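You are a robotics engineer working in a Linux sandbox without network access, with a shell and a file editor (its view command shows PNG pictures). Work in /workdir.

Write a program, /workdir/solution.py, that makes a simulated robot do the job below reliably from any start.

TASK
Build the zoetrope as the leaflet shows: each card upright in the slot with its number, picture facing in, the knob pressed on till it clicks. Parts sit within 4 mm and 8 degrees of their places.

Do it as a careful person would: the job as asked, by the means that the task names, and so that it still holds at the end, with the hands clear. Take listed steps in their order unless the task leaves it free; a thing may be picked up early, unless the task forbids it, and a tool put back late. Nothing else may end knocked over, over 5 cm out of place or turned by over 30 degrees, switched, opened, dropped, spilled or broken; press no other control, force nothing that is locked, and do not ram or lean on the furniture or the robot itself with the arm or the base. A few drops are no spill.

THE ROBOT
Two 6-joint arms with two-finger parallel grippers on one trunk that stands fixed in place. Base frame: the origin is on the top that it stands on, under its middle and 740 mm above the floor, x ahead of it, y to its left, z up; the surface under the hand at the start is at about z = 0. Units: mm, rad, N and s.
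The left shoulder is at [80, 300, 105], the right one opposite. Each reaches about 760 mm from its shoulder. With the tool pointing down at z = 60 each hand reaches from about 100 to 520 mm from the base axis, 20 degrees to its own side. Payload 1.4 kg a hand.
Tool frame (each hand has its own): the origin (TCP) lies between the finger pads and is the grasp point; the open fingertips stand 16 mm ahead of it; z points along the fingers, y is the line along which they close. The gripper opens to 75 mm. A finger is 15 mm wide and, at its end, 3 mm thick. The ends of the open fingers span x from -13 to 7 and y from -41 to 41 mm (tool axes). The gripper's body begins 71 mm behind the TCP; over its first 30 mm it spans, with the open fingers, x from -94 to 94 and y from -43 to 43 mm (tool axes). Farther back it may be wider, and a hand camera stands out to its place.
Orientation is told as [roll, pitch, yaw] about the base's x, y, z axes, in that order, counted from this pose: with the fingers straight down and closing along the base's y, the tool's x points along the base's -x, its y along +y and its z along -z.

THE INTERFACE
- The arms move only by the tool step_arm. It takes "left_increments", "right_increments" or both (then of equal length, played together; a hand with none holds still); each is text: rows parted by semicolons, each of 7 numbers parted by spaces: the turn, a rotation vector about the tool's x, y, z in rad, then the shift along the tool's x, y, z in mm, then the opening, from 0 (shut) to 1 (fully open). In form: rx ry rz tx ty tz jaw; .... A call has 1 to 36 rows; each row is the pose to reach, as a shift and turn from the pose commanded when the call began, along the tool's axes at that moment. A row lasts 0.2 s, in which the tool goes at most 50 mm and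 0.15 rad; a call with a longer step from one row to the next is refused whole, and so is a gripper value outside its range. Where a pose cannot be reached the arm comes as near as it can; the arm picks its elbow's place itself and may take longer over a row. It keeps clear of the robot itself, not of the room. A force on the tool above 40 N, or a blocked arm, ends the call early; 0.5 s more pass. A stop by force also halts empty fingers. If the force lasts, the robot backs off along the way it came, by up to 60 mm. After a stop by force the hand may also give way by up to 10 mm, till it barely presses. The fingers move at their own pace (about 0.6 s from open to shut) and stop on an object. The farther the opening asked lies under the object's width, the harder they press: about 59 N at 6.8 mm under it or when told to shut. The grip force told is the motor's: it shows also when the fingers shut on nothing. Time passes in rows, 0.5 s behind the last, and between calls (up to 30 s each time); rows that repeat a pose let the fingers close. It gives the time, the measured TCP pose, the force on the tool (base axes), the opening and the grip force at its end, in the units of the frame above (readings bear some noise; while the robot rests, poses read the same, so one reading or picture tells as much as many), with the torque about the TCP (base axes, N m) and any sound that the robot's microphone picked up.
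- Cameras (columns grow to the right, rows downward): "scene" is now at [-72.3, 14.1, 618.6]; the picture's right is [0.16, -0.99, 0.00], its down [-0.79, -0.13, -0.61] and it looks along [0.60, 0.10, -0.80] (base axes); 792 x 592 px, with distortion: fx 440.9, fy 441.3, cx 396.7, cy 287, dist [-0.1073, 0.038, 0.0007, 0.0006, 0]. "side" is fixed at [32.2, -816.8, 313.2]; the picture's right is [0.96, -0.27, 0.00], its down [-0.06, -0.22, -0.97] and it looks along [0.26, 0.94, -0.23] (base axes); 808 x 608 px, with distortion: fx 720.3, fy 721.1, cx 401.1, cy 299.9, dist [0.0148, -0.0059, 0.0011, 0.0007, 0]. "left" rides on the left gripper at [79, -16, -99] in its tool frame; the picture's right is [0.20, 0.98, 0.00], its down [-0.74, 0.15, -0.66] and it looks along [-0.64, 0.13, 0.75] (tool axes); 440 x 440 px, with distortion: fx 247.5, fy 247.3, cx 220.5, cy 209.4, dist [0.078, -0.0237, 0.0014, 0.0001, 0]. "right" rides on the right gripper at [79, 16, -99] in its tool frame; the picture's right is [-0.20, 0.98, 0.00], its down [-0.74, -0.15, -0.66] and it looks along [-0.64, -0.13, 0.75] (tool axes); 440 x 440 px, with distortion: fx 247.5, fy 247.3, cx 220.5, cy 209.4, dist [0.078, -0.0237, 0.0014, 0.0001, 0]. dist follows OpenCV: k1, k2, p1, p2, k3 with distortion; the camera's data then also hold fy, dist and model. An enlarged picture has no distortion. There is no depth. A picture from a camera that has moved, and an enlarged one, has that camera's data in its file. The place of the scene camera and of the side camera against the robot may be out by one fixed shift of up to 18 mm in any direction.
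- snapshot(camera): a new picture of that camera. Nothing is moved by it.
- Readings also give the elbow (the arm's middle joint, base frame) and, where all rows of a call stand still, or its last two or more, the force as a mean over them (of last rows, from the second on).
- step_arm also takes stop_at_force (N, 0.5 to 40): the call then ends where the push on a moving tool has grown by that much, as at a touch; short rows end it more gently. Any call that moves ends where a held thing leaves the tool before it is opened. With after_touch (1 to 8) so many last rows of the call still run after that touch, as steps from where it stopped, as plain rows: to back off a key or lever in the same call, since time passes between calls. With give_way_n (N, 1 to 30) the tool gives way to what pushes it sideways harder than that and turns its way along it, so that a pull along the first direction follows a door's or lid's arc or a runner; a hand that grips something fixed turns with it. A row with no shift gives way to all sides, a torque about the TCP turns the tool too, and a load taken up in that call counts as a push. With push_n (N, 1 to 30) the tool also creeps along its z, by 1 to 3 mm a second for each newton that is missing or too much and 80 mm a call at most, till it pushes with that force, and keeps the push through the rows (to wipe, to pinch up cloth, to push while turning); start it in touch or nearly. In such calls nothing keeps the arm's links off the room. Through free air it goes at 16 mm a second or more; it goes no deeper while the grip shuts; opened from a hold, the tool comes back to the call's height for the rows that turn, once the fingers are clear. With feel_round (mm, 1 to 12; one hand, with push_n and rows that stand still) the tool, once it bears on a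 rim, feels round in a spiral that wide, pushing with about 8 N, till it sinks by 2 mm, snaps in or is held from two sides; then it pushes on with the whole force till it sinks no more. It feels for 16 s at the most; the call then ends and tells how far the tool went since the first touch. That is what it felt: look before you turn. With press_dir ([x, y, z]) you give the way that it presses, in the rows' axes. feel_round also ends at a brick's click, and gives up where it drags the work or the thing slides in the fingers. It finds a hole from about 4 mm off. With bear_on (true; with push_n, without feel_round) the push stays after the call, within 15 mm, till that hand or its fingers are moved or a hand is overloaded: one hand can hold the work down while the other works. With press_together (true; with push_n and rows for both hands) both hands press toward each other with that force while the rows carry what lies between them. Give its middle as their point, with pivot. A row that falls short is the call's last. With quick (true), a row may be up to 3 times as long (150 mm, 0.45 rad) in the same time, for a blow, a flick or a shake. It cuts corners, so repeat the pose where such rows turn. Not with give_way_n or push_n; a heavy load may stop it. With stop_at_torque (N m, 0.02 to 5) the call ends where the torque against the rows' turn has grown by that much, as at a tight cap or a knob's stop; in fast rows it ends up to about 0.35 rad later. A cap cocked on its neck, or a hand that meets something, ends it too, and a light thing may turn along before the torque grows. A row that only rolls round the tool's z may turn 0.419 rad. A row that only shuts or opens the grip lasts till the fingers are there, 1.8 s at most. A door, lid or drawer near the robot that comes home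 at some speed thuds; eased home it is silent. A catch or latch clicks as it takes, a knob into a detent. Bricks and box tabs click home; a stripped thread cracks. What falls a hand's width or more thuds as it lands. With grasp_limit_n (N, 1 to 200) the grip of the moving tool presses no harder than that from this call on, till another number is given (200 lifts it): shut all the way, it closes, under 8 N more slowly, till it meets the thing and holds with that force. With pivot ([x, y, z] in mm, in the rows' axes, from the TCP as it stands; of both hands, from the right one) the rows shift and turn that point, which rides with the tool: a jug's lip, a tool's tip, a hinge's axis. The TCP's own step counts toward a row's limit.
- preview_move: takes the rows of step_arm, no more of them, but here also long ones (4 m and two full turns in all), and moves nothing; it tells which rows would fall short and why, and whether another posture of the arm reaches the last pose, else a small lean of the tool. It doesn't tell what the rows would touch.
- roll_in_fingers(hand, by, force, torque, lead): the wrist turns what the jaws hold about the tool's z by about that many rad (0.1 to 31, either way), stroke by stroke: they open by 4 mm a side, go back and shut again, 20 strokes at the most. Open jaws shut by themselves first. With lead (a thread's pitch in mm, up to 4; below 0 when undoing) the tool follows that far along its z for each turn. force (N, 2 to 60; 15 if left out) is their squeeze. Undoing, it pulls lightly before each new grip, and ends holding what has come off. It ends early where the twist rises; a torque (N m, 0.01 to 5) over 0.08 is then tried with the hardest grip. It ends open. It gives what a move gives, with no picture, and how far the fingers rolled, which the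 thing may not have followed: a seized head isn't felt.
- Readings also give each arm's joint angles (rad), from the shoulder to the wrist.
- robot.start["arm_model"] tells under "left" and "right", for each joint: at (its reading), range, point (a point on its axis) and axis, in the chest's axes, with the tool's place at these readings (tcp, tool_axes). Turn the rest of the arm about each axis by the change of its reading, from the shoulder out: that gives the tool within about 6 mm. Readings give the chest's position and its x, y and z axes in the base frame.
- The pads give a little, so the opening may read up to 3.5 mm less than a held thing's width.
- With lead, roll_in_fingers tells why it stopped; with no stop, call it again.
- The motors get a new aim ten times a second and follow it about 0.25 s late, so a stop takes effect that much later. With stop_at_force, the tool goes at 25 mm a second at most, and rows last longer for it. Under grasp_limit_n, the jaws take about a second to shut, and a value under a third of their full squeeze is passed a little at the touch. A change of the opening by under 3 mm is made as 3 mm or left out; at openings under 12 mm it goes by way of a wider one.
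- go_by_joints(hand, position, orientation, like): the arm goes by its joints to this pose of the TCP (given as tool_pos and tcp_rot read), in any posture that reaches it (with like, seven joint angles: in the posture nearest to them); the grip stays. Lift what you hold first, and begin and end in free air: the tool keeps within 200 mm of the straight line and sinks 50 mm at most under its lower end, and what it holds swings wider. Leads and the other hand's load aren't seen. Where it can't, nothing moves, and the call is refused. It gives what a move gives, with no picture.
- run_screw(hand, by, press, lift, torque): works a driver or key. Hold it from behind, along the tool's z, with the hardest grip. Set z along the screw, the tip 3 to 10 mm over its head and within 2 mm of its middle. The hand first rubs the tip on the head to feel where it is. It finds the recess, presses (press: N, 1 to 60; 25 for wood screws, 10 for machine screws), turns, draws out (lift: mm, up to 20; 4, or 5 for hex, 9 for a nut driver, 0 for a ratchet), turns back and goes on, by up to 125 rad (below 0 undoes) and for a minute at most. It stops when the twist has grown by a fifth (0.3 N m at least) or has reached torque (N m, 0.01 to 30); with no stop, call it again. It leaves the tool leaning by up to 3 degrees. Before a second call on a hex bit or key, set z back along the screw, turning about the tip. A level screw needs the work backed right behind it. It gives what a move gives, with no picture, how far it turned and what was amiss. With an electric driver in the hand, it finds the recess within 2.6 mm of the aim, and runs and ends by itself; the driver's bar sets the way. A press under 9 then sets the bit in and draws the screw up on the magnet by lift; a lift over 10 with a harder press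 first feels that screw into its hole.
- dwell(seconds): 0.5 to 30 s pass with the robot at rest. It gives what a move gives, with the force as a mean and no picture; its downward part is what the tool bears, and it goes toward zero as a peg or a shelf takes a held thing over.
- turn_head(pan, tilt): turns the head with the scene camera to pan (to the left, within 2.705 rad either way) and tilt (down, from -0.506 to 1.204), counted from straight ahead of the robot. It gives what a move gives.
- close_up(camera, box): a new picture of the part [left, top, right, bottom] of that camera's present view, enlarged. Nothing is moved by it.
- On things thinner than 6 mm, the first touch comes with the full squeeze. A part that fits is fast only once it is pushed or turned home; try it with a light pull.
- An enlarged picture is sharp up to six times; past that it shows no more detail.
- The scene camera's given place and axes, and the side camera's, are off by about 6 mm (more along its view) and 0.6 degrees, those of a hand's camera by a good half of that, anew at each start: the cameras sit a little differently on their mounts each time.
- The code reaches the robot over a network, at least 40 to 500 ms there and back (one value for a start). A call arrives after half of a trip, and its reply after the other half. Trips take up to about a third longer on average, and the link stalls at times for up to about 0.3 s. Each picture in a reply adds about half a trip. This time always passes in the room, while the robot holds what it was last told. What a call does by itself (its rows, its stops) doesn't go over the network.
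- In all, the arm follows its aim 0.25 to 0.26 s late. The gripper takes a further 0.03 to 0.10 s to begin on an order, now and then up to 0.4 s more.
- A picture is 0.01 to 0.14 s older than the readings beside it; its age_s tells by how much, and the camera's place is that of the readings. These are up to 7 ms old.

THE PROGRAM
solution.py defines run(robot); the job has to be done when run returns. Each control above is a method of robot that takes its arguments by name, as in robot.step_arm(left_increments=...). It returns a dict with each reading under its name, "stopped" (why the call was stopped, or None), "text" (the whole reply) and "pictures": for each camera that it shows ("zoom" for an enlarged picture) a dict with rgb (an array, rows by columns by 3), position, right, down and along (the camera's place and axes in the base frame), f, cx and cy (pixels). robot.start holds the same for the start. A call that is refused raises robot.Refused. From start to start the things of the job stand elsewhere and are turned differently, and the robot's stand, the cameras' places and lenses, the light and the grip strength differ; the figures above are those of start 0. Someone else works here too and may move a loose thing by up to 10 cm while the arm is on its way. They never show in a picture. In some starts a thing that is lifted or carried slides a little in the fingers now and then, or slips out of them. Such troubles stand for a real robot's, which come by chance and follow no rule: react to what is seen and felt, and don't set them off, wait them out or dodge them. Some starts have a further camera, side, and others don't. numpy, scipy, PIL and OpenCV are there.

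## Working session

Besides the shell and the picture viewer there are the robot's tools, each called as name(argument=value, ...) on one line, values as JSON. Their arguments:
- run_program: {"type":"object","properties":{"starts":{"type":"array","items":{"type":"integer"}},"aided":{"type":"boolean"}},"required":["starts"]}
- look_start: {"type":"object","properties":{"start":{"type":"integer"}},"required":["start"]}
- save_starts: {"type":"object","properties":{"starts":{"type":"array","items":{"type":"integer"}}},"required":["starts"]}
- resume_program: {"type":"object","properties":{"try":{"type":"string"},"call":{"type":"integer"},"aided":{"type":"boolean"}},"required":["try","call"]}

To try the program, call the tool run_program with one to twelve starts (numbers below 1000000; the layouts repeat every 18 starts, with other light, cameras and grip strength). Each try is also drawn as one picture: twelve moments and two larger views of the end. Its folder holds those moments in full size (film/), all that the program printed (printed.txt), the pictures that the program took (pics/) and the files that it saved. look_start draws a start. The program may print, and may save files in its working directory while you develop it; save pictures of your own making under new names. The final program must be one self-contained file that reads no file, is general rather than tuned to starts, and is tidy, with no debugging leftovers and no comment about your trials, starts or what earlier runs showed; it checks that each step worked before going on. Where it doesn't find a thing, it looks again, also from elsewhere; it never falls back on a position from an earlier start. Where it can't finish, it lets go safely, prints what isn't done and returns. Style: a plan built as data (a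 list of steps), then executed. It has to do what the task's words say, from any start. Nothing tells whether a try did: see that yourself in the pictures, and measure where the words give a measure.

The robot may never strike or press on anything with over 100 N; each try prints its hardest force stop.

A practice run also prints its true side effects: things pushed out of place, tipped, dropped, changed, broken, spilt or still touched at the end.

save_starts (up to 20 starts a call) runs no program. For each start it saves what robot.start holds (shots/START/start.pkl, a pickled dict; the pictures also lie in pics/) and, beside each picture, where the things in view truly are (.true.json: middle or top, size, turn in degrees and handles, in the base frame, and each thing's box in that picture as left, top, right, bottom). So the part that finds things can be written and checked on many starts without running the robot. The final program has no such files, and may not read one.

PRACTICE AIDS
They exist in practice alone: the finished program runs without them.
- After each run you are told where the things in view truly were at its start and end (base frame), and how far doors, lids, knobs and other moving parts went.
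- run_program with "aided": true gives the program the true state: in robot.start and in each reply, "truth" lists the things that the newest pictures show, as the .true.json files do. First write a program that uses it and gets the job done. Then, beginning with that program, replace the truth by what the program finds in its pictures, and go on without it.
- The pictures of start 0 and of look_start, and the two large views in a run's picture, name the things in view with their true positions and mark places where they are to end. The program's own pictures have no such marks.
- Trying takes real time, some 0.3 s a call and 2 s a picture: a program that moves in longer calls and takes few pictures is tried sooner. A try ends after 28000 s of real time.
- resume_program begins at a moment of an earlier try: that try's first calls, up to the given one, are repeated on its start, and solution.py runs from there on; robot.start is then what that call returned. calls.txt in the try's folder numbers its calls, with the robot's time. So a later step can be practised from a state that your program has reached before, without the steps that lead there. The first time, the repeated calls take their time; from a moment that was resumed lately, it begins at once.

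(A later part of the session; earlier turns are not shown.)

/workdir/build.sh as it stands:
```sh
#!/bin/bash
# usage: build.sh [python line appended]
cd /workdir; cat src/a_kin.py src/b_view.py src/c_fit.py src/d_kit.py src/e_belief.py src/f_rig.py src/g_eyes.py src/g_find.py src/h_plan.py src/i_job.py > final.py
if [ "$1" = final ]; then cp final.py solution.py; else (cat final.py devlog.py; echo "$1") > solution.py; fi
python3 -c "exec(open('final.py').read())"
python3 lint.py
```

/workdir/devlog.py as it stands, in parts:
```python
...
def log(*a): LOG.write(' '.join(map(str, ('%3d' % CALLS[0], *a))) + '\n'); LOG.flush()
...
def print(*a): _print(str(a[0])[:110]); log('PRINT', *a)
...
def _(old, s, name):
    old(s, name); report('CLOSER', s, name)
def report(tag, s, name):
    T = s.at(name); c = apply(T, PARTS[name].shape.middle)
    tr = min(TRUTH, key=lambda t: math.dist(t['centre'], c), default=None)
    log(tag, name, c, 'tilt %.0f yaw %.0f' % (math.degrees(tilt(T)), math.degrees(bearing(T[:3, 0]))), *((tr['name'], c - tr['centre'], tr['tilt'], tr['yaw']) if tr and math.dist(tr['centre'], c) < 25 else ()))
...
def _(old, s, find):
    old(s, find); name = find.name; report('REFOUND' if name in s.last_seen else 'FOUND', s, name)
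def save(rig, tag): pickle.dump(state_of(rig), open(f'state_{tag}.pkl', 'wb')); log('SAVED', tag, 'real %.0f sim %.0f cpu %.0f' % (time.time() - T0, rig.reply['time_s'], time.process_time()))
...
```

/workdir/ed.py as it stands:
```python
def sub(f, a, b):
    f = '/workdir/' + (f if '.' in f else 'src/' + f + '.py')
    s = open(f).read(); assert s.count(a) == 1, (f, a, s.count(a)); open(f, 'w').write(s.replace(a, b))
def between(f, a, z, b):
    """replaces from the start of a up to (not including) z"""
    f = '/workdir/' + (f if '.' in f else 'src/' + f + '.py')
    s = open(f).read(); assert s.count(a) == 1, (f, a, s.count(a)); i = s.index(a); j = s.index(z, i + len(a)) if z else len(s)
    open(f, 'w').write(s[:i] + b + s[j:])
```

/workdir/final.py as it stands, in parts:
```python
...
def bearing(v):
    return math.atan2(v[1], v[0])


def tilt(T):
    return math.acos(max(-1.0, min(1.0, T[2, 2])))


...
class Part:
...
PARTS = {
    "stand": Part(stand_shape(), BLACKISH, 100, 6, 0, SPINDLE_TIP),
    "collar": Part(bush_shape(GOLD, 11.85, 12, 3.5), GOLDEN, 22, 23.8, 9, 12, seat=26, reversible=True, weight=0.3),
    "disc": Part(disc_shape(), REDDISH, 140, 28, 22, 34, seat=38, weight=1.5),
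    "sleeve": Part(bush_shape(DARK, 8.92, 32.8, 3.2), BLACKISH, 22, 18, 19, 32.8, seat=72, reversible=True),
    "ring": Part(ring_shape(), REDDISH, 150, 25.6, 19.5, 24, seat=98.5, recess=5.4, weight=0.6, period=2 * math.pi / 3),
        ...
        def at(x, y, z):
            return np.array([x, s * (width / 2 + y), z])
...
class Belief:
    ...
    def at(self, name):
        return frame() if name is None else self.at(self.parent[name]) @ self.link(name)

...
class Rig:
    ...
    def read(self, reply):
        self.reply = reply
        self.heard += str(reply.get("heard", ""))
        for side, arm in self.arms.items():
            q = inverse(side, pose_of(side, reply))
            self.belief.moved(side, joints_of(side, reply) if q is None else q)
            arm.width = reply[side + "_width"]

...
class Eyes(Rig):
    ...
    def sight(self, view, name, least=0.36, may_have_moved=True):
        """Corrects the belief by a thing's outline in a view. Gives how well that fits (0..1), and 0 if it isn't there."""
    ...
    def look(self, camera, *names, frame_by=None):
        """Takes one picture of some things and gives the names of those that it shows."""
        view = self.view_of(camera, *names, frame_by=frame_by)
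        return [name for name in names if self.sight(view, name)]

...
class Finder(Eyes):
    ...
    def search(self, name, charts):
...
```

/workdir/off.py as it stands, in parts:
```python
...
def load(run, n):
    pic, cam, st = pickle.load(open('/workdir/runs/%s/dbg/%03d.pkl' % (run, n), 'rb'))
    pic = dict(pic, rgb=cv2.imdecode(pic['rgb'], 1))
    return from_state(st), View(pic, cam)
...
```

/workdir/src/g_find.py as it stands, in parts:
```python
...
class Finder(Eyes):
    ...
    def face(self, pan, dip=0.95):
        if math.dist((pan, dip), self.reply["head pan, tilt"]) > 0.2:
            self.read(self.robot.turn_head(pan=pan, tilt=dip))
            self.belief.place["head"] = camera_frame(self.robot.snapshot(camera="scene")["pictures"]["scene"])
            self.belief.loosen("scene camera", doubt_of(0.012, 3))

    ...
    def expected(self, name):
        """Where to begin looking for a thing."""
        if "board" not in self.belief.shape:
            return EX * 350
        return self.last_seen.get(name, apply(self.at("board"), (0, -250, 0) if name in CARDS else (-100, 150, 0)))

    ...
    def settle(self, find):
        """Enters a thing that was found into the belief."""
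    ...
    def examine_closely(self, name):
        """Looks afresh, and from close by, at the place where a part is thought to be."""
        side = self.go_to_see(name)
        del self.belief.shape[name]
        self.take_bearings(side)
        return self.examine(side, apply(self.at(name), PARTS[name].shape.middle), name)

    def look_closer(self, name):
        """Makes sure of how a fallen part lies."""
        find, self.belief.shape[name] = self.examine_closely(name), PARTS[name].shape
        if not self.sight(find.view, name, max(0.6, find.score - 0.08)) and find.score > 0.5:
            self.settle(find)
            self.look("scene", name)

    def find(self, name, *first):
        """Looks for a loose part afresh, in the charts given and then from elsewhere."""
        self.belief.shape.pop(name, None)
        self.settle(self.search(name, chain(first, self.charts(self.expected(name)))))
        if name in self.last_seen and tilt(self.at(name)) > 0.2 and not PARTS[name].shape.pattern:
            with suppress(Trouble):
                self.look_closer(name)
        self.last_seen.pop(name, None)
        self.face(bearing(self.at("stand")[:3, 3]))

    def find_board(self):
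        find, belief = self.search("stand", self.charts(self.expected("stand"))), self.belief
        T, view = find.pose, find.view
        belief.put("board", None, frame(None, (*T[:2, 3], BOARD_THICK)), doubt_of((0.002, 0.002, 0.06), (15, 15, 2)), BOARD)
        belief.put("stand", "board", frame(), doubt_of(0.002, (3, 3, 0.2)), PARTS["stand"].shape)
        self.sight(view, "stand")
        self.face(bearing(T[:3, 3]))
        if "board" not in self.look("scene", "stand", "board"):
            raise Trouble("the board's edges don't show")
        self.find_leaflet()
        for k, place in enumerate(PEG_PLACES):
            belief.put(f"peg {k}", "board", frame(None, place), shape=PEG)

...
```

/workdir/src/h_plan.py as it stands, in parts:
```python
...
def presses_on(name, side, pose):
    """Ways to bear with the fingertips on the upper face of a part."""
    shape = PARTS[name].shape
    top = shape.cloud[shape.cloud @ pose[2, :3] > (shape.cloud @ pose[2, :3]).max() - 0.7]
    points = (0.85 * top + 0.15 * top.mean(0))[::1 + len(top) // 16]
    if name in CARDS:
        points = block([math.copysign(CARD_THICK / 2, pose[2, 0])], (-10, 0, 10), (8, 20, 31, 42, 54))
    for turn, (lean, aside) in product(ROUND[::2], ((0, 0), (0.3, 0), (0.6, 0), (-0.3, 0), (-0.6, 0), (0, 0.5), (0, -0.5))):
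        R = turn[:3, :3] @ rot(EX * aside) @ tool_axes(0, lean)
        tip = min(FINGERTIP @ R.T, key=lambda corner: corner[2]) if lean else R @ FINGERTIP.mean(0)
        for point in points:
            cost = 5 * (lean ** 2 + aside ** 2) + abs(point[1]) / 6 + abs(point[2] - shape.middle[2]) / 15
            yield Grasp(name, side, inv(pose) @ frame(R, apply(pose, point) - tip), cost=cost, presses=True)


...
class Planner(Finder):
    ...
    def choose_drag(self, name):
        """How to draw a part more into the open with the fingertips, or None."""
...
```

View /workdir/v/m.png

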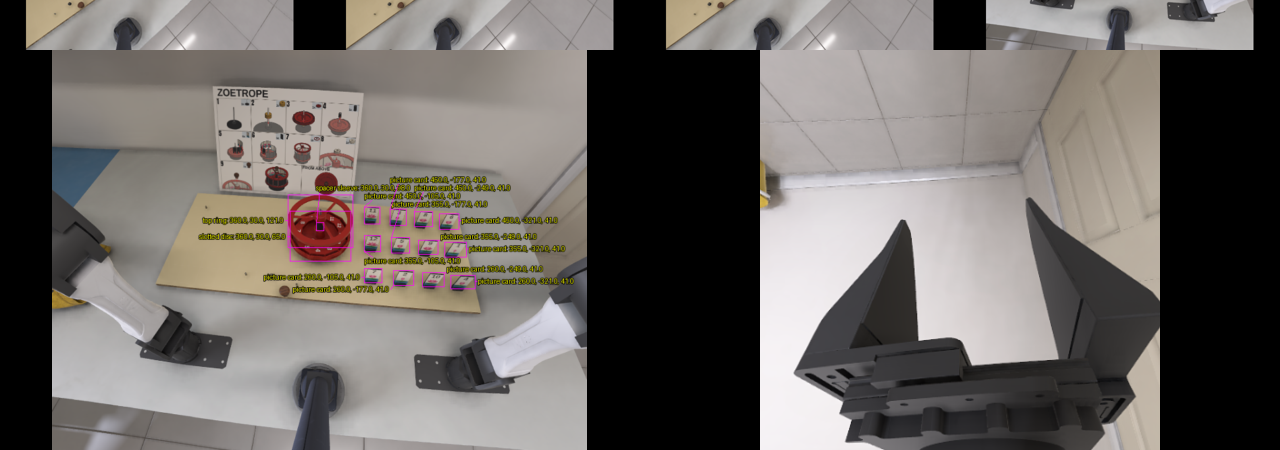

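```bash
cd /workdir && cat > t80.py <<'E'
import glob,re
for d in sorted(glob.glob('runs/0[12][0-9]_*')):
    if d<'runs/017': continue
    try: L=open(d+'/log.txt').read().split('\n')
    except: continue
    for i,l in enumerate(L):
        if 'REFOUND' in l:
            prev=[p for p in L[max(0,i-3):i] if '  see' in p and 'trial' not in p]
            tr=[p for p in L[max(0,i-25):i] if 'trial' in p and 'score' in p]
            best=max(tr,key=lambda p:min(map(float,re.search(r'score ([\d.]+)/([\d.]+)',p).groups())),default='')
            m=re.search(r'see\+? (\w+) trial score ([\d./]+) n (\d+)',best)
            print(d[5:],re.sub(r'\s+',' ',l)[:95],'|',m and m.groups())
E
python3 t80.py | cut -c1-150 | tail -62
```

```text
023_start0 143 REFOUND card 1 [ 278.1 -146. 23.4] tilt 90 yaw 48 picture card [-0.9 0. -2.6] 90 48.0 | ('scene', '0.95/0.95', '178')
023_start0 224 REFOUND card 2 [233.1 36.4 11.7] tilt 90 yaw -161 picture card [-3.9 1.4 -0.3] 90 15.0 | ('scene', '0.85/0.85', '188')
023_start0 356 REFOUND card 4 [ 299.5 -339.5 26.6] tilt 90 yaw -22 picture card [-2.5 0.5 0.6] 90 157.0 | ('scene', '1.00/1.00', '28')
023_start0 571 REFOUND card 8 [ 489.1 -195.9 12.4] tilt 90 yaw -96 picture card [-0.9 2.1 0.4] 90 53.0 | ('scene', '0.97/0.96', '162')
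023_start0 694 REFOUND card 10 [205.7 177.5 11.2] tilt 90 yaw -112 picture card [-4.3 1.5 -0.8] 90 60.0 | ('scene', '0.97/0.96', '188')
023_start0 705 REFOUND card 10 [204.7 177.6 11.3] tilt 90 yaw -107 picture card [-3.3 1.6 -0.7] 90 60.0 | ('scene', '0.97/0.97', '148')
023_start0 716 REFOUND card 10 [203.2 177.9 11.7] tilt 90 yaw -132 picture card [-3.8 0.9 -0.3] 90 59.0 | ('scene', '0.97/0.97', '148')
023_start0 756 REFOUND card 10 [203.1 176.8 12.3] tilt 90 yaw -97 picture card [-3.9 -0.2 0.3] 90 59.0 | ('scene', '0.97/0.96', '188')
023_start0 772 REFOUND card 10 [193.9 174.3 12.5] tilt 105 yaw -3 picture card [-4.1 -3.7 1.5] 104 61.0 | ('scene', '0.97/0.96', '188')
023_start0 870 REFOUND card 12 [ 405.8 -100.6 12.5] tilt 90 yaw 96 picture card [-3.2 -1.6 0.5] 90 -89.0 | ('scene', '0.97/0.96', '167')
023_start10 278 REFOUND card 3 [331.6 265.6 56.6] tilt 92 yaw -92 picture card [-4.4 -2.4 -7.4] 90 -40.0 | ('scene', '0.99/0.99', '28')
023_start10 696 REFOUND card 8 [484.1 152. 41.2] tilt 1 yaw 31 picture card [ 0.1 -4. 0.2] 1 -59.0 | ('scene', '0.94/0.93', '188')
023_start10 1094 REFOUND card 3 [375.1 188.3 63.7] tilt 90 yaw 11 picture card [ 0.1 0.3 -0.3] 90 126.0 | ('right', '0.97/0.97', '18')
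023_start10 1110 REFOUND card 3 [370. 129. 11.7] tilt 90 yaw -4 picture card [-2. -2. -0.3] 90 -78.0 | ('scene', '0.98/0.98', '119')
023_start10 1127 REFOUND card 3 [414.3 133.4 11.7] tilt 90 yaw 9 picture card [-1.7 -2.6 -0.3] 90 -78.0 | ('scene', '0.98/0.98', '130')
023_start10 1409 REFOUND card 4 [133.9 -19.7 16.3] tilt 90 yaw 30 picture card [-7.1 2.3 0.3] 90 120.0 | ('scene', '0.96/0.94', '125')
023_start10 1463 REFOUND card 6 [385.5 -72.2 18. ] tilt 79 yaw -23 picture card [-5.5 -3.2 1. ] 80 -112.0 | ('scene', '0.96/0.93', '127')
023_start10 1647 REFOUND card 9 [480.4 215.1 12.5] tilt 89 yaw 61 picture card [ 1.4 -1.9 0.5] 90 -65.0 | ('right', '0.93/0.88', '104')
023_start10 1774 REFOUND knob [145.8 346.8 5.8] tilt 23 yaw 59 | ('scene', '0.96/0.95', '17')
023_start10 1804 REFOUND knob [145.5 347.3 8.6] tilt 30 yaw 61 | ('scene', '0.88/0.86', '21')
023_start10 1833 REFOUND knob [147.9 346.1 5.9] tilt 24 yaw 59 | ('left', '0.83/0.82', '79')
023_start10 1860 REFOUND knob [148.1 346. 6.2] tilt 23 yaw 59 | ('left', '0.79/0.76', '79')
023_start10 1888 REFOUND knob [150.4 343.4 8.3] tilt 59 yaw 92 | ('scene', '0.96/0.95', '18')
023_start10 1911 REFOUND knob [149.1 345.5 6. ] tilt 24 yaw 60 | ('scene', '0.96/0.95', '18')
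023_start10 1938 REFOUND knob [149.8 345.6 5.2] tilt 22 yaw 61 | ('left', '0.77/0.74', '97')
023_start13 189 REFOUND card 1 [ 257.9 -195.7 25.6] tilt 90 yaw 86 picture card [-2.1 -0.7 -0.4] 90 87.0 | ('left', '0.83/0.74', '106')
023_start13 281 REFOUND card 2 [202.9 -85.3 11.4] tilt 90 yaw -122 picture card [-1.1 -0.3 -0.6] 90 -94.0 | ('left', '0.98/0.97', '130')
023_start13 332 REFOUND card 2 [ 79.9 -108.9 2.3] tilt 90 yaw -163 picture card [-4.1 4.1 0.3] 90 120.0 | ('scene', '0.98/0.98', '41')
023_start13 365 REFOUND card 2 [ 80.8 -113.4 2.5] tilt 89 yaw -88 picture card [-3.2 -0.4 0.5] 90 120.0 | ('scene', '0.98/0.98', '130')
023_start13 449 REFOUND card 4 [ 260.7 -361.2 12.7] tilt 90 yaw 40 picture card [-5.3 -2.2 0.7] 90 -91.0 | ('scene', '0.98/0.98', '130')
023_start13 619 REFOUND card 7 [ 213.8 -153.8 51.3] tilt 0 yaw -0 picture card [-1.2 -2.8 -0.7] 0 -90.0 | ('left', '0.99/0.99', '71')
023_start13 708 REFOUND card 9 [ 269.9 -215.6 12.4] tilt 90 yaw -12 picture card [-4.1 -0.6 0.4] 90 162.0 | ('scene', '0.98/0.98', '130')
023_start13 825 REFOUND card 11 [ 273.7 -183.4 12.4] tilt 90 yaw -107 picture card [-3.3 -1.4 0.4] 90 40.0 | ('scene', '0.99/0.98', '27')
023_start13 909 REFOUND card 12 [ 258.3 -148.3 42. ] tilt 0 yaw -60 picture card [-1.7 -2.3 1. ] 0 -150.0 | ('scene', '0.98/0.98', '130')
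023_start13 940 REFOUND card 2 [ 80.2 -112.5 2.7] tilt 89 yaw -90 picture card [-3.8 0.5 0.7] 90 120.0 | ('scene', '0.98/0.98', '130')
023_start6 262 REFOUND card 5 [ 502.6 -219. 11.3] tilt 90 yaw -103 picture card [ 1.6 -6. -0.7] 90 -147.0 | ('scene', '0.89/0.88', '146')
023_start6 355 REFOUND card 6 [ 309. -279.3 11.4] tilt 91 yaw -150 picture card [-0. -5.3 -0.6] 90 -41.0 | ('scene', '0.97/0.96', '167')
023_start6 612 REFOUND card 12 [ 387. -274.1 12.1] tilt 90 yaw 77 picture card [-0. -5.1 0.1] 90 -95.0 | ('scene', '0.99/0.99', '68')
024_start12  44 REFOUND collar [116. 277.7 5.7] tilt 0 yaw -0 bearing collar [10. -1.3 -0.3] 0 127.0 | ('scene', '0.90/0.90', '128')
024_start12  46 REFOUND collar [115.9 277.8 5.7] tilt 0 yaw -0 bearing collar [ 9.9 -1.2 -0.3] 0 127.0 | ('left', '0.86/0.86', '136')
024_start12  48 REFOUND collar [115.8 278. 5.8] tilt 0 yaw -0 bearing collar [ 9.8 -1. -0.2] 0 127.0 | ('left', '0.86/0.86', '136')
024_start12  50 REFOUND collar [115.7 278.2 5.8] tilt 0 yaw -0 bearing collar [ 9.7 -0.8 -0.2] 0 127.0 | ('left', '0.86/0.86', '136')
024_start12  52 REFOUND collar [115.6 278.3 5.8] tilt 0 yaw -0 bearing collar [ 9.6 -0.7 -0.2] 0 127.0 | ('left', '0.86/0.86', '136')
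024_start12  54 REFOUND collar [115.6 278.4 5.8] tilt 0 yaw -0 bearing collar [ 9.6 -0.6 -0.2] 0 127.0 | ('left', '0.86/0.86', '135')
024_start12  56 REFOUND collar [115.5 278.5 5.8] tilt 0 yaw -0 bearing collar [ 9.5 -0.5 -0.2] 0 127.0 | ('left', '0.86/0.86', '135')
024_start13  97 REFOUND disc [247. 368.8 26.6] tilt 0 yaw 59 slotted disc [ 6. 3.8 -0.4] 0 60.0 | ('scene', '0.63/0.63', '709')
024_start13 134 REFOUND sleeve [454.4 263. 26.4] tilt 0 yaw 0 spacer sleeve [5.4 2. 0.4] 0 20.0 | ('left', '0.87/0.86', '173')
024_start14  58 REFOUND collar [248.2 243.2 15.3] tilt 0 yaw -0 bearing collar [ 7.2 3.2 -0.7] 0 -25.0 | ('scene', '0.84/0.83', '189')
025_start11  58 REFOUND collar [213.6 128.7 15.6] tilt 0 yaw -0 bearing collar [-7.4 -7.3 -0.4] 0 14.0 | ('scene', '0.84/0.84', '189')
025_start11 149 REFOUND sleeve [381.2 83. 21.7] tilt 87 yaw 150 spacer sleeve [-12.8 1. 2.7] 90 -117.0 | ('scene', '0.99/0.99', '23')
025_start11 152 REFOUND sleeve [383.3 80.3 18. ] tilt 90 yaw -26 spacer sleeve [-10.7 -1.7 -1. ] 90 -117.0 | ('left', '0.78/0.75', '57')
025_start11 158 REFOUND sleeve [ 50.1 -405.2 8.7] tilt 90 yaw 15 | ('scene', '0.99/0.99', '56')
025_start11 176 REFOUND sleeve [ 216.5 -612.4 16. ] tilt 103 yaw 2 | ('scene', '0.99/0.99', '22')
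025_start11 202 REFOUND sleeve [ 193.1 -609.7 11.7] tilt 102 yaw 25 | ('scene', '0.92/0.66', '74')
025_start11 230 REFOUND sleeve [ 526.9 -700.4 11.7] tilt 100 yaw 36 | ('scene', '0.90/0.56', '79')
025_start11 301 REFOUND sleeve [ 480. -733.6 10.5] tilt 98 yaw 34 | ('scene', '0.90/0.58', '78')
025_start9  80 REFOUND disc [359.8 444.4 25.3] tilt 7 yaw -93 slotted disc [ 1.8 5.4 -0.7] 7 -93.0 | ('scene', '0.73/0.72', '824')
025_start9 153 REFOUND ring [437.4 215.2 21.5] tilt 0 yaw -86 top ring [ 1.4 5.2 -0.5] 0 -86.0 | ('scene', '0.90/0.89', '389')
025_start9 224 REFOUND washer [512.8 -10.6 24.4] tilt 40 yaw 58 | ('left', '0.68/0.67', '16')
025_start9 254 REFOUND washer [ 517.4 -326.2 19.5] tilt 90 yaw 46 | ('left', '0.99/0.99', '50')
025_start9 396 REFOUND washer [ 689.9 -782.5 9.7] tilt 90 yaw 53 | ('right', '0.79/0.66', '61')
025_start9 601 REFOUND washer [ 689.1 -780.6 10. ] tilt 90 yaw 53 | ('right', '0.84/0.83', '41')
```

```bash
cd /workdir && cat off.py | head -40; cat ed.py; python3 - <<'E'
from ed import *
between('src/g_find.py','    def look_closer(self, name):','    def find_board(self):','''    def look_closer(self, name):
        """Makes sure of how a fallen part lies. False if it isn't there after all."""
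        find, self.belief.shape[name] = self.examine_closely(name), PARTS[name].shape
        if self.sight(find.view, name, max(0.6, find.score - 0.08)):
            return True
        if find.score > 0.5:
            self.settle(find)
            self.look("scene", name)
        return find.score > 0.5

    def find(self, name, *first):
        """Looks for a loose part afresh, in the charts given and then from elsewhere."""
        charts, sure = chain(first, self.charts(self.expected(name))), False
        while not sure:
            self.belief.shape.pop(name, None)
            find = self.search(name, charts)
            self.settle(find)
            plain = name not in self.last_seen or bool(PARTS[name].shape.pattern)
            sure = plain or find.score > 0.75
            if not (plain or sure and tilt(self.at(name)) < 0.2):
                with suppress(Trouble):
                    sure |= self.look_closer(name)
        self.last_seen.pop(name, None)
        self.face(bearing(self.at("stand")[:3, 3]))

''')
sub('devlog.py',"    old(s, name); report('CLOSER', s, name)","    ok = old(s, name); report('CLOSER %s' % ok, s, name); return ok")
sub('devlog.py',"report('REFOUND' if name in s.last_seen else 'FOUND', s, name)","report('REFOUND %s %.2f' % (find.view.camera, find.score) if name in s.last_seen else 'FOUND', s, name)")
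sub('src/h_plan.py',"((0, 0), (0.3, 0), (0.6, 0), (-0.3, 0), (-0.6, 0), (0, 0.5), (0, -0.5))","((0, 0), (0.3, 0), (0.6, 0), (0.9, 0), (-0.3, 0), (-0.6, 0), (0, 0.5), (0, -0.5), (0, 0.9), (0, -0.9))")
E
./build.sh ""; cat > t81.py <<'E'
from off import *
import time
b,v=load('025_start11',153)
print(b.at('sleeve').round(1), 'sleeve' in b.belief.shape)
t=time.time(); g=b.choose_drag('sleeve'); print(time.time()-t)
if g: print(g.side,g.cost,(g.goal-b.at('sleeve'))[:3,3],(b.at('sleeve')@g.tool).round(2))
E
python3 t81.py
```

```text
# offline harness: exec final.py + helpers to rebuild a Builder from a dbg pickle
import os, sys, pickle, time, glob, json
exec(open('/workdir/final.py').read())
np.set_printoptions(precision=1, suppress=True, linewidth=220)
def shape_named(n):
    return PARTS[n].shape if n in PARTS else dict(board=BOARD, holder=HOLDER, peg=PEG, leaflet=LEAFLET).get(n.split()[0])
def show(T): return '%s r%s' % (T[:3, 3], np.degrees(rotvec(T[:3, :3])))
def from_state(st):
    s = Builder.__new__(Builder); s.belief = Belief(); s.arms = {k: Arm(k) for k in SIDES}; s.at = s.belief.at
    vars(s.belief).update(st['belief']); vars(s).update(st.get('rest', {}))
    for k, a in st['arms'].items(): vars(s.arms[k]).update(a)
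    s.belief.shape = {n: shape_named(n) for n in st['shapes'] if shape_named(n)}
    s.spare_room = 4; s.variation = cycle((0, 0.13))
    return s
def load(run, n):
    pic, cam, st = pickle.load(open('/workdir/runs/%s/dbg/%03d.pkl' % (run, n), 'rb'))
    pic = dict(pic, rgb=cv2.imdecode(pic['rgb'], 1))
    return from_state(st), View(pic, cam)
def draw(s, view, name, M, shape=None, img=None, col=(0, 255, 0)):
    shape = shape or s.belief.shape[name]
    img = view.rgb[..., ::-1].copy() if img is None else img
    e = shape.outline(inv(M)[:3, 3]); uv = image_edges(view, M, *e[:3])[1][s.visibility(view.camera, name, shape)(M, e[0])]
    for p in uv[view.shows(uv)]: cv2.circle(img, tuple(np.round(p * 8).astype(int)), 6, col, -1, cv2.LINE_AA, 3)
    return img
def sheet(imgs, cols, w, out):
    imgs = [cv2.resize(i, (w, int(w * i.shape[0] / i.shape[1])), interpolation=cv2.INTER_AREA) for i in imgs]
    h = max(i.shape[0] for i in imgs); rows = -(-len(imgs) // cols); S = np.zeros((rows * h, cols * w, 3), np.uint8)
    for k, i in enumerate(imgs): S[k // cols * h:k // cols * h + i.shape[0], k % cols * w:k % cols * w + w] = i
    cv2.imwrite(out, S)
def sub(f, a, b):
    f = '/workdir/' + (f if '.' in f else 'src/' + f + '.py')
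    s = open(f).read(); assert s.count(a) == 1, (f, a, s.count(a)); open(f, 'w').write(s.replace(a, b))
def between(f, a, z, b):
    """replaces from the start of a up to (not including) z"""
    f = '/workdir/' + (f if '.' in f else 'src/' + f + '.py')
    s = open(f).read(); assert s.count(a) == 1, (f, a, s.count(a)); i = s.index(a); j = s.index(z, i + len(a)) if z else len(s)
    open(f, 'w').write(s[:i] + b + s[j:])
2505 lines; longest 155
[[  0.    0.5   0.9 368.7]
 [ -0.    0.9  -0.5  87.8]
 [ -1.    0.    0.   18.2]
 [  0.    0.    0.    1. ]] True
4.355511665344238
```

```bash
cd /workdir && python3 - <<'E'
from ed import *
sub('src/h_plan.py',"((0, 0), (0.3, 0), (0.6, 0), (0.9, 0), (-0.3, 0), (-0.6, 0), (0, 0.5), (0, -0.5), (0, 0.9), (0, -0.9))","((0, 0), (0.3, 0), (0.6, 0), (-0.3, 0), (-0.6, 0), (0, 0.5), (0, -0.5))")
E
./build.sh ""; cp -r src bak/src_026; ls STOP 2>/dev/null; df -h /workdir | tail -1; du -sh runs
```

```text
2505 lines; longest 152
/dev/vda        252G   14G   68G  18% /
13G	runs
```

run_program(starts=[54,55,56,57,58,60,64,65])

```text
start 54: the program ran to its end; ended at 728 s after 600 calls; force stops 0; side effects: none; picture: runs/026_start54/film.png
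truly, at the start (base frame, mm): bearing collar middle [144.0, 96.0, 6.0], turned -127.0 degrees; slotted disc middle [237.0, 359.0, 27.0], turned 148.0 degrees; spacer sleeve middle [509.0, 364.0, 26.0], turned 141.0 degrees; picture card middle [260.0, -105.0, 41.0], turned -90.0 degrees; picture card middle [260.0, -177.0, 41.0], turned -90.0 degrees; picture card middle [260.0, -249.0, 41.0], turned -90.0 degrees; picture card middle [260.0, -321.0, 41.0], turned -90.0 degrees; picture card middle [355.0, -105.0, 41.0], turned -90.0 degrees; picture card middle [355.0, -177.0, 41.0], turned -90.0 degrees; picture card middle [355.0, -249.0, 41.0], turned -90.0 degrees; picture card middle [355.0, -321.0, 41.0], turned -90.0 degrees; picture card middle [450.0, -105.0, 41.0], turned -90.0 degrees; picture card middle [450.0, -177.0, 41.0], turned -90.0 degrees; picture card middle [450.0, -249.0, 41.0], turned -90.0 degrees; picture card middle [450.0, -321.0, 41.0], turned -90.0 degrees; top ring middle [435.0, 220.0, 22.0], turned -90.0 degrees
truly, at the end (base frame, mm): bearing collar middle [360.0, 30.0, 42.0], turned -174.0 degrees; slotted disc middle [360.0, 30.0, 65.0], turned 136.0 degrees; spacer sleeve middle [360.0, 30.0, 98.0], turned 174.0 degrees; picture card middle [407.0, 79.0, 83.0], turned -45.0 degrees; picture card middle [294.0, 12.0, 83.0], turned 106.0 degrees; picture card middle [408.0, -17.0, 83.0], turned -134.0 degrees; picture card middle [312.0, 76.0, 83.0], turned 46.0 degrees; picture card middle [343.0, -36.0, 83.0], turned 166.0 degrees; picture card middle [341.0, 96.0, 83.0], turned 16.0 degrees; picture card middle [426.0, 13.0, 83.0], turned -104.0 degrees; picture card middle [312.0, -18.0, 83.0], turned 136.0 degrees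; picture card middle [378.0, -35.0, 83.0], turned -164.0 degrees; picture card middle [294.0, 47.0, 83.0], turned 76.0 degrees; picture card middle [425.0, 49.0, 83.0], turned -74.0 degrees; picture card middle [377.0, 96.0, 83.0], turned -14.0 degrees; top ring middle [360.0, 30.0, 120.0], turned -104.0 degrees

start 55: the program ran to its end; ended at 1310 s after 882 calls; force stops 0; side effects: none; picture: runs/026_start55/film.png
truly, at the start (base frame, mm): bearing collar middle [242.0, 44.0, 16.0], turned 61.0 degrees; slotted disc middle [312.0, 370.0, 27.0], turned -18.0 degrees; spacer sleeve middle [464.0, 371.0, 26.0], turned 66.0 degrees; picture card middle [260.0, -155.0, 41.0], turned -90.0 degrees; picture card middle [260.0, -227.0, 41.0], turned -90.0 degrees; picture card middle [260.0, -299.0, 41.0], turned -90.0 degrees; picture card middle [260.0, -371.0, 41.0], turned -90.0 degrees; picture card middle [355.0, -155.0, 41.0], turned -90.0 degrees; picture card middle [355.0, -227.0, 41.0], turned -90.0 degrees; picture card middle [355.0, -299.0, 41.0], turned -90.0 degrees; picture card middle [355.0, -371.0, 41.0], turned -90.0 degrees; picture card middle [450.0, -155.0, 41.0], turned -90.0 degrees; picture card middle [450.0, -227.0, 41.0], turned -90.0 degrees; picture card middle [450.0, -299.0, 41.0], turned -90.0 degrees; picture card middle [450.0, -371.0, 41.0], turned -90.0 degrees; top ring middle [435.0, 170.0, 22.0], turned -90.0 degrees
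truly, at the end (base frame, mm): bearing collar middle [361.0, -20.0, 42.0], turned 47.0 degrees; slotted disc middle [360.0, -19.0, 65.0], turned 113.0 degrees; spacer sleeve middle [360.0, -19.0, 98.0], turned -132.0 degrees; picture card middle [423.0, 7.0, 83.0], turned -68.0 degrees; picture card middle [293.0, -10.0, 83.0], turned 82.0 degrees; picture card middle [386.0, -82.0, 83.0], turned -157.0 degrees; picture card middle [334.0, 43.0, 83.0], turned 22.0 degrees; picture card middle [319.0, -73.0, 83.0], turned 143.0 degrees; picture card middle [369.0, 48.0, 83.0], turned -7.0 degrees; picture card middle [414.0, -60.0, 83.0], turned -127.0 degrees; picture card middle [297.0, -45.0, 83.0], turned 113.0 degrees; picture card middle [351.0, -87.0, 83.0], turned 172.0 degrees; picture card middle [306.0, 22.0, 83.0], turned 53.0 degrees; picture card middle [427.0, -28.0, 83.0], turned -97.0 degrees; picture card middle [401.0, 35.0, 83.0], turned -37.0 degrees; top ring middle [360.0, -19.0, 120.0], turned -127.0 degrees
stand card 4 in its slot: the card 4 doesn't go into its slot
stand card 4 in its slot: the card 4 doesn't go into its slot
stand card 4 in its slot: the card 4 is not over its slot
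stand card 4 in its slot: the card 4 is not over its slot
stand card 7 in its slot: the card 7 is not where it was
stand card 7 in its slot: the card 7 is nowhere to be seen

start 56: the program ran to its end; ended at 899 s after 589 calls; force stops 0; side effects: none; picture: runs/026_start56/film.png
truly, at the start (base frame, mm): bearing collar middle [109.0, 139.0, 6.0], turned 141.0 degrees; slotted disc middle [289.0, 490.0, 26.0], turned 124.0 degrees; spacer sleeve middle [457.0, 456.0, 26.0], turned -105.0 degrees; picture card middle [260.0, -55.0, 41.0], turned -90.0 degrees; picture card middle [260.0, -127.0, 41.0], turned -90.0 degrees; picture card middle [260.0, -199.0, 41.0], turned -90.0 degrees; picture card middle [260.0, -271.0, 41.0], turned -90.0 degrees; picture card middle [355.0, -55.0, 41.0], turned -90.0 degrees; picture card middle [355.0, -127.0, 41.0], turned -90.0 degrees; picture card middle [355.0, -199.0, 41.0], turned -90.0 degrees; picture card middle [355.0, -271.0, 41.0], turned -90.0 degrees; picture card middle [450.0, -55.0, 41.0], turned -90.0 degrees; picture card middle [450.0, -127.0, 41.0], turned -90.0 degrees; picture card middle [450.0, -199.0, 41.0], turned -90.0 degrees; picture card middle [450.0, -271.0, 41.0], turned -90.0 degrees; top ring middle [435.0, 270.0, 22.0], turned -90.0 degrees
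truly, at the end (base frame, mm): bearing collar middle [360.0, 80.0, 42.0], turned 95.0 degrees; slotted disc middle [360.0, 80.0, 65.0], turned -122.0 degrees; spacer sleeve middle [360.0, 80.0, 98.0], turned 13.0 degrees; picture card middle [303.0, 116.0, 83.0], turned 58.0 degrees; picture card middle [392.0, 20.0, 83.0], turned -152.0 degrees; picture card middle [397.0, 137.0, 83.0], turned -32.0 degrees; picture card middle [324.0, 22.0, 83.0], turned 148.0 degrees; picture card middle [427.0, 77.0, 83.0], turned -92.0 degrees; picture card middle [300.0, 48.0, 83.0], turned 118.0 degrees; picture card middle [363.0, 148.0, 83.0], turned -2.0 degrees; picture card middle [418.0, 44.0, 83.0], turned -122.0 degrees; picture card middle [420.0, 111.0, 83.0], turned -62.0 degrees; picture card middle [358.0, 12.0, 83.0], turned 178.0 degrees; picture card middle [329.0, 140.0, 83.0], turned 28.0 degrees; picture card middle [292.0, 82.0, 83.0], turned 88.0 degrees; top ring middle [360.0, 80.0, 120.0], turned -122.0 degrees
put the ring on the spindle: the ring is not where it was

start 57: the program ran to its end; ended at 743 s after 609 calls; force stops 0; side effects: none; picture: runs/026_start57/film.png
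truly, at the start (base frame, mm): bearing collar middle [238.0, 218.0, 16.0], turned 71.0 degrees; slotted disc middle [223.0, 360.0, 27.0], turned 25.0 degrees; spacer sleeve middle [413.0, 368.0, 26.0], turned -174.0 degrees; picture card middle [260.0, -105.0, 41.0], turned -90.0 degrees; picture card middle [260.0, -177.0, 41.0], turned -90.0 degrees; picture card middle [260.0, -249.0, 41.0], turned -90.0 degrees; picture card middle [260.0, -321.0, 41.0], turned -90.0 degrees; picture card middle [355.0, -105.0, 41.0], turned -90.0 degrees; picture card middle [355.0, -177.0, 41.0], turned -90.0 degrees; picture card middle [355.0, -249.0, 41.0], turned -90.0 degrees; picture card middle [355.0, -321.0, 41.0], turned -90.0 degrees; picture card middle [450.0, -105.0, 41.0], turned -90.0 degrees; picture card middle [450.0, -177.0, 41.0], turned -90.0 degrees; picture card middle [450.0, -249.0, 41.0], turned -90.0 degrees; picture card middle [450.0, -321.0, 41.0], turned -90.0 degrees; top ring middle [435.0, 220.0, 22.0], turned -90.0 degrees
truly, at the end (base frame, mm): bearing collar middle [360.0, 30.0, 42.0], turned 10.0 degrees; slotted disc middle [360.0, 30.0, 65.0], turned 136.0 degrees; spacer sleeve middle [360.0, 30.0, 98.0], turned -23.0 degrees; picture card middle [408.0, 79.0, 83.0], turned -44.0 degrees; picture card middle [295.0, 11.0, 83.0], turned 106.0 degrees; picture card middle [409.0, -17.0, 83.0], turned -134.0 degrees; picture card middle [311.0, 77.0, 83.0], turned 46.0 degrees; picture card middle [344.0, -36.0, 83.0], turned 166.0 degrees; picture card middle [341.0, 95.0, 83.0], turned 16.0 degrees; picture card middle [426.0, 14.0, 83.0], turned -104.0 degrees; picture card middle [313.0, -19.0, 83.0], turned 136.0 degrees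; picture card middle [379.0, -35.0, 83.0], turned -164.0 degrees; picture card middle [294.0, 47.0, 83.0], turned 76.0 degrees; picture card middle [426.0, 49.0, 83.0], turned -74.0 degrees; picture card middle [377.0, 96.0, 83.0], turned -14.0 degrees; top ring middle [360.0, 30.0, 120.0], turned -104.0 degrees

start 58: the program ran to its end; ended at 755 s after 665 calls; force stops 0; side effects: none; picture: runs/026_start58/film.png
truly, at the start (base frame, mm): bearing collar middle [189.0, 160.0, 11.0], turned 60.0 degrees; slotted disc middle [232.0, 353.0, 27.0], turned 60.0 degrees; spacer sleeve middle [507.0, 365.0, 26.0], turned 132.0 degrees; picture card middle [260.0, -105.0, 41.0], turned -90.0 degrees; picture card middle [260.0, -177.0, 41.0], turned -90.0 degrees; picture card middle [260.0, -249.0, 41.0], turned -90.0 degrees; picture card middle [260.0, -321.0, 41.0], turned -90.0 degrees; picture card middle [355.0, -105.0, 41.0], turned -90.0 degrees; picture card middle [355.0, -177.0, 41.0], turned -90.0 degrees; picture card middle [355.0, -249.0, 41.0], turned -90.0 degrees; picture card middle [355.0, -321.0, 41.0], turned -90.0 degrees; picture card middle [450.0, -105.0, 41.0], turned -90.0 degrees; picture card middle [450.0, -177.0, 41.0], turned -90.0 degrees; picture card middle [450.0, -249.0, 41.0], turned -90.0 degrees; picture card middle [450.0, -321.0, 41.0], turned -90.0 degrees; top ring middle [435.0, 220.0, 22.0], turned -90.0 degrees
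truly, at the end (base frame, mm): bearing collar middle [358.0, 28.0, 42.0], turned 136.0 degrees; slotted disc middle [358.0, 28.0, 65.0], turned 136.0 degrees; spacer sleeve middle [359.0, 28.0, 98.0], turned -124.0 degrees; picture card middle [406.0, 77.0, 83.0], turned -44.0 degrees; picture card middle [293.0, 9.0, 83.0], turned 106.0 degrees; picture card middle [407.0, -20.0, 83.0], turned -134.0 degrees; picture card middle [309.0, 75.0, 83.0], turned 46.0 degrees; picture card middle [341.0, -38.0, 83.0], turned 166.0 degrees; picture card middle [340.0, 93.0, 83.0], turned 16.0 degrees; picture card middle [424.0, 11.0, 83.0], turned -104.0 degrees; picture card middle [311.0, -21.0, 83.0], turned 136.0 degrees; picture card middle [377.0, -38.0, 83.0], turned -164.0 degrees; picture card middle [292.0, 44.0, 83.0], turned 76.0 degrees; picture card middle [422.0, 46.0, 83.0], turned -74.0 degrees; picture card middle [375.0, 94.0, 83.0], turned -14.0 degrees; top ring middle [358.0, 28.0, 120.0], turned -98.0 degrees
press the knob on till it clicks: the knob is not where it was

start 60: the program ran to its end; ended at 860 s after 653 calls; force stops 0; side effects: none; picture: runs/026_start60/film.png
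truly, at the start (base frame, mm): bearing collar middle [110.0, -97.0, 6.0], turned -166.0 degrees; slotted disc middle [217.0, 152.0, 27.0], turned 130.0 degrees; spacer sleeve middle [432.0, 189.0, 26.0], turned 111.0 degrees; picture card middle [260.0, -305.0, 41.0], turned -90.0 degrees; picture card middle [260.0, -377.0, 41.0], turned -90.0 degrees; picture card middle [260.0, -449.0, 41.0], turned -90.0 degrees; picture card middle [260.0, -521.0, 41.0], turned -90.0 degrees; picture card middle [355.0, -305.0, 41.0], turned -90.0 degrees; picture card middle [355.0, -377.0, 41.0], turned -90.0 degrees; picture card middle [355.0, -449.0, 41.0], turned -90.0 degrees; picture card middle [355.0, -521.0, 41.0], turned -90.0 degrees; picture card middle [450.0, -305.0, 41.0], turned -90.0 degrees; picture card middle [450.0, -377.0, 41.0], turned -90.0 degrees; picture card middle [450.0, -449.0, 41.0], turned -90.0 degrees; picture card middle [450.0, -521.0, 41.0], turned -90.0 degrees; top ring middle [435.0, 20.0, 22.0], turned -90.0 degrees
truly, at the end (base frame, mm): bearing collar middle [361.0, -170.0, 42.0], turned 163.0 degrees; slotted disc middle [360.0, -170.0, 65.0], turned -47.0 degrees; spacer sleeve middle [360.0, -170.0, 98.0], turned -42.0 degrees; picture card middle [310.0, -216.0, 83.0], turned 133.0 degrees; picture card middle [426.0, -155.0, 83.0], turned -77.0 degrees; picture card middle [315.0, -122.0, 83.0], turned 43.0 degrees; picture card middle [407.0, -219.0, 83.0], turned -137.0 degrees; picture card middle [380.0, -105.0, 83.0], turned -17.0 degrees; picture card middle [376.0, -236.0, 83.0], turned -167.0 degrees; picture card middle [295.0, -150.0, 83.0], turned 73.0 degrees; picture card middle [410.0, -124.0, 83.0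], turned -47.0 degrees; picture card middle [344.0, -104.0, 83.0], turned 13.0 degrees; picture card middle [425.0, -190.0, 83.0], turned -107.0 degrees; picture card middle [294.0, -185.0, 83.0], turned 104.0 degrees; picture card middle [340.0, -235.0, 83.0], turned 163.0 degrees; top ring middle [360.0, -170.0, 120.0], turned -46.0 degrees
stand card 2 in its slot: the card 2 is not over its slot
stand card 2 in its slot: the card 2 is not over its slot
press the knob on till it clicks: the right arm has no clear way

start 64: the program ran to its end; ended at 1020 s after 713 calls; force stops 0; side effects: none; picture: runs/026_start64/film.png
truly, at the start (base frame, mm): bearing collar middle [139.0, 412.0, 6.0], turned 115.0 degrees; slotted disc middle [216.0, 593.0, 27.0], turned -53.0 degrees; spacer sleeve middle [493.0, 554.0, 26.0], turned -36.0 degrees; picture card middle [260.0, 95.0, 41.0], turned -90.0 degrees; picture card middle [260.0, 23.0, 41.0], turned -90.0 degrees; picture card middle [260.0, -49.0, 41.0], turned -90.0 degrees; picture card middle [260.0, -121.0, 41.0], turned -90.0 degrees; picture card middle [355.0, 95.0, 41.0], turned -90.0 degrees; picture card middle [355.0, 23.0, 41.0], turned -90.0 degrees; picture card middle [355.0, -49.0, 41.0], turned -90.0 degrees; picture card middle [355.0, -121.0, 41.0], turned -90.0 degrees; picture card middle [450.0, 95.0, 41.0], turned -90.0 degrees; picture card middle [450.0, 23.0, 41.0], turned -90.0 degrees; picture card middle [450.0, -49.0, 41.0], turned -90.0 degrees; picture card middle [450.0, -121.0, 41.0], turned -90.0 degrees; top ring middle [435.0, 420.0, 22.0], turned -90.0 degrees
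truly, at the end (base frame, mm): bearing collar middle [361.0, 230.0, 42.0], turned -101.0 degrees; slotted disc middle [360.0, 230.0, 65.0], turned -165.0 degrees; spacer sleeve middle [360.0, 230.0, 98.0], turned -104.0 degrees; picture card middle [343.0, 295.0, 83.0], turned 15.0 degrees; picture card middle [343.0, 164.0, 83.0], turned 166.0 degrees; picture card middle [426.0, 248.0, 83.0], turned -75.0 degrees; picture card middle [295.0, 212.0, 83.0], turned 105.0 degrees; picture card middle [409.0, 182.0, 83.0], turned -135.0 degrees; picture card middle [295.0, 247.0, 83.0], turned 75.0 degrees; picture card middle [409.0, 278.0, 83.0], turned -45.0 degrees; picture card middle [378.0, 164.0, 83.0], turned -165.0 degrees; picture card middle [426.0, 212.0, 83.0], turned -104.0 degrees; picture card middle [313.0, 181.0, 83.0], turned 135.0 degrees; picture card middle [378.0, 296.0, 83.0], turned -15.0 degrees; picture card middle [314.0, 276.0, 83.0], turned 45.0 degrees; top ring middle [360.0, 230.0, 120.0], turned -165.0 degrees
stand card 12 in its slot: the card 12 is not where it was
put the ring on the spindle: the ring is not where it was

start 65: the program ran to its end; ended at 1080 s after 800 calls; force stops 0; side effects: none; picture: runs/026_start65/film.png
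truly, at the start (base frame, mm): bearing collar middle [216.0, 221.0, 16.0], turned 16.0 degrees; slotted disc middle [261.0, 432.0, 27.0], turned -144.0 degrees; spacer sleeve middle [550.0, 387.0, 9.0], turned 96.0 degrees; picture card middle [260.0, -105.0, 41.0], turned -90.0 degrees; picture card middle [260.0, -177.0, 41.0], turned -90.0 degrees; picture card middle [260.0, -249.0, 41.0], turned -90.0 degrees; picture card middle [260.0, -321.0, 41.0], turned -90.0 degrees; picture card middle [355.0, -105.0, 41.0], turned -90.0 degrees; picture card middle [355.0, -177.0, 41.0], turned -90.0 degrees; picture card middle [355.0, -249.0, 41.0], turned -90.0 degrees; picture card middle [355.0, -321.0, 41.0], turned -90.0 degrees; picture card middle [450.0, -105.0, 41.0], turned -90.0 degrees; picture card middle [450.0, -177.0, 41.0], turned -90.0 degrees; picture card middle [450.0, -249.0, 41.0], turned -90.0 degrees; picture card middle [450.0, -321.0, 41.0], turned -90.0 degrees; top ring middle [435.0, 220.0, 22.0], turned -90.0 degrees
truly, at the end (base frame, mm): bearing collar middle [361.0, 30.0, 42.0], turned 6.0 degrees; slotted disc middle [361.0, 30.0, 65.0], turned -123.0 degrees; spacer sleeve middle [361.0, 30.0, 98.0], turned 152.0 degrees; picture card middle [303.0, 67.0, 83.0], turned 58.0 degrees; picture card middle [392.0, -30.0, 83.0], turned -153.0 degrees; picture card middle [397.0, 88.0, 83.0], turned -33.0 degrees; picture card middle [324.0, -27.0, 83.0], turned 147.0 degrees; picture card middle [427.0, 27.0, 83.0], turned -93.0 degrees; picture card middle [300.0, -1.0, 83.0], turned 117.0 degrees; picture card middle [364.0, 98.0, 83.0], turned -3.0 degrees; picture card middle [418.0, -6.0, 83.0], turned -123.0 degrees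; picture card middle [421.0, 62.0, 83.0], turned -63.0 degrees; picture card middle [358.0, -36.0, 83.0], turned 177.0 degrees; picture card middle [329.0, 90.0, 83.0], turned 27.0 degrees; picture card middle [293.0, 33.0, 83.0], turned 87.0 degrees; top ring middle [361.0, 30.0, 120.0], turned -122.0 degrees
put the disc on the spindle: the disc is not where it was
stand card 3 in its slot: the card 3 is not over its slot
stand card 8 in its slot: the card 8 is not over its slot
stand card 8 in its slot: the card 8 doesn't go into its slot
```

```bash
cd /workdir && cat > sum.sh <<'E'
#!/bin/bash
for d in "$@"; do echo "== $d"; grep "PRINT\|heard\|CRASH\|STOPPED\|REFUSED\|DRAG\|MEET\|REFOUND\|CLOSER\|SKEW\| END" $d/log.txt | sed "s/ \['stopped.*//; s/  */ /g" | cut -c1-${W:-120}; done
E
chmod +x sum.sh; ./sum.sh runs/026*
cat > ends.py <<'E'
import sys,glob,cv2,numpy as np
ims=[]
for d in sys.argv[1:]:
    L=[l for l in open(d+'/log.txt') if 'see scene' in l or 'see left ring' in l]
    i=cv2.imread('%s/dbg/%03d.jpg'%(d,int([l for l in L if 'see scene card' in l][-1].split()[0])))
    i=cv2.resize(i,(400,300),interpolation=cv2.INTER_AREA); cv2.putText(i,d[-11:],(4,16),0,.5,(0,255,255),1); ims.append(i)
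while len(ims)%4: ims.append(0*ims[0])
cv2.imwrite('v/m.png',np.vstack([np.hstack(ims[k:k+4]) for k in range(0,len(ims),4)]))
E
ls runs/026_start54/pics | tail -3; python3 ends.py runs/026*
```

```text
== runs/026_start54
518 SKEW card 2 1.27 [0.1 3.8 0.1] r[-0.5 -0.1 0.2]
588 TEXT heard: snap
600 END
== runs/026_start55
161 SKEW card 1 0.80 [-0. -0.2 0.3] r[ 0.1 4.4 -0.2]
295 PRINT stand card 4 in its slot: the card 4 doesn't go into its slot
355 PRINT stand card 4 in its slot: the card 4 doesn't go into its slot
384 PRINT stand card 4 in its slot: the card 4 is not over its slot
410 PRINT stand card 4 in its slot: the card 4 is not over its slot
501 PRINT stand card 7 in its slot: the card 7 is not where it was
564 PRINT stand card 7 in its slot: the card 7 is nowhere to be seen
609 REFOUND scene 0.92 card 7 [ 257.7 -157.7 43.3] tilt 1 yaw 0
870 TEXT heard: snap
882 END
== runs/026_start56
503 PRINT put the ring on the spindle: the ring is not where it was
507 REFOUND scene 0.90 ring [368.5 330. 21.7] tilt 0 yaw -89
577 TEXT heard: snap
584 SKEW card 7 0.85 [ 0.2 -2.6 -0. ] r[0.3 0.3 0.6]
589 END
== runs/026_start57
597 TEXT heard: snap
609 END
== runs/026_start58
478 SKEW card 9 0.82 [0.1 0.4 0. ] r[-0.1 -4.6 0.2]
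598 PRINT press the knob on till it clicks: the knob is not where it was
604 REFOUND right 0.64 knob [135.1 151.1 14.4] tilt 20 yaw -179
607 REFOUND right 0.89 knob [136.6 154.5 13.4] tilt 71 yaw 120
608 CLOSER True knob [135.5 154.2 11.3] tilt 70 yaw 118
653 TEXT heard: snap
665 END
== runs/026_start60
193 PRINT stand card 2 in its slot: the card 2 is not over its slot
212 PRINT stand card 2 in its slot: the card 2 is not over its slot
546 SKEW card 5 0.87 [-0.1 0.2 0.1] r[-0.5 4.7 -0.8]
606 PRINT press the knob on till it clicks: the right arm has no clear way
640 TEXT heard: snap
653 END
== runs/026_start64
535 PRINT stand card 12 in its slot: the card 12 is not where it was
545 REFOUND left 0.27 card 12 [352.5 90.2 43. ] tilt 8 yaw -2
550 REFOUND right 0.89 card 12 [351.2 96.6 41.5] tilt 0 yaw -1
597 PRINT put the ring on the spindle: the ring is not where it was
601 REFOUND scene 0.88 ring [368.3 491.5 22.8] tilt 0 yaw -91
656 MEET knob ('right', np.float64(11.6), '[ 318.8 -171.3 168.2] r[ 61.2 -79.9 103.8]') 2s
701 TEXT heard: snap
713 END
== runs/026_start65
 69 PRINT put the disc on the spindle: the disc is not where it was
 73 REFOUND scene 0.64 disc [252.8 430.4 26.7] tilt 8 yaw -144
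279 PRINT stand card 3 in its slot: the card 3 is not over its slot
461 PRINT stand card 8 in its slot: the card 8 is not over its slot
517 PRINT stand card 8 in its slot: the card 8 doesn't go into its slot
788 TEXT heard: snap
795 SKEW card 7 0.87 [ 0.1 -2.2 0.2] r[ 0.7 -0.4 2.4]
800 END
645_zoom.png
646_zoom.json
646_zoom.png
```

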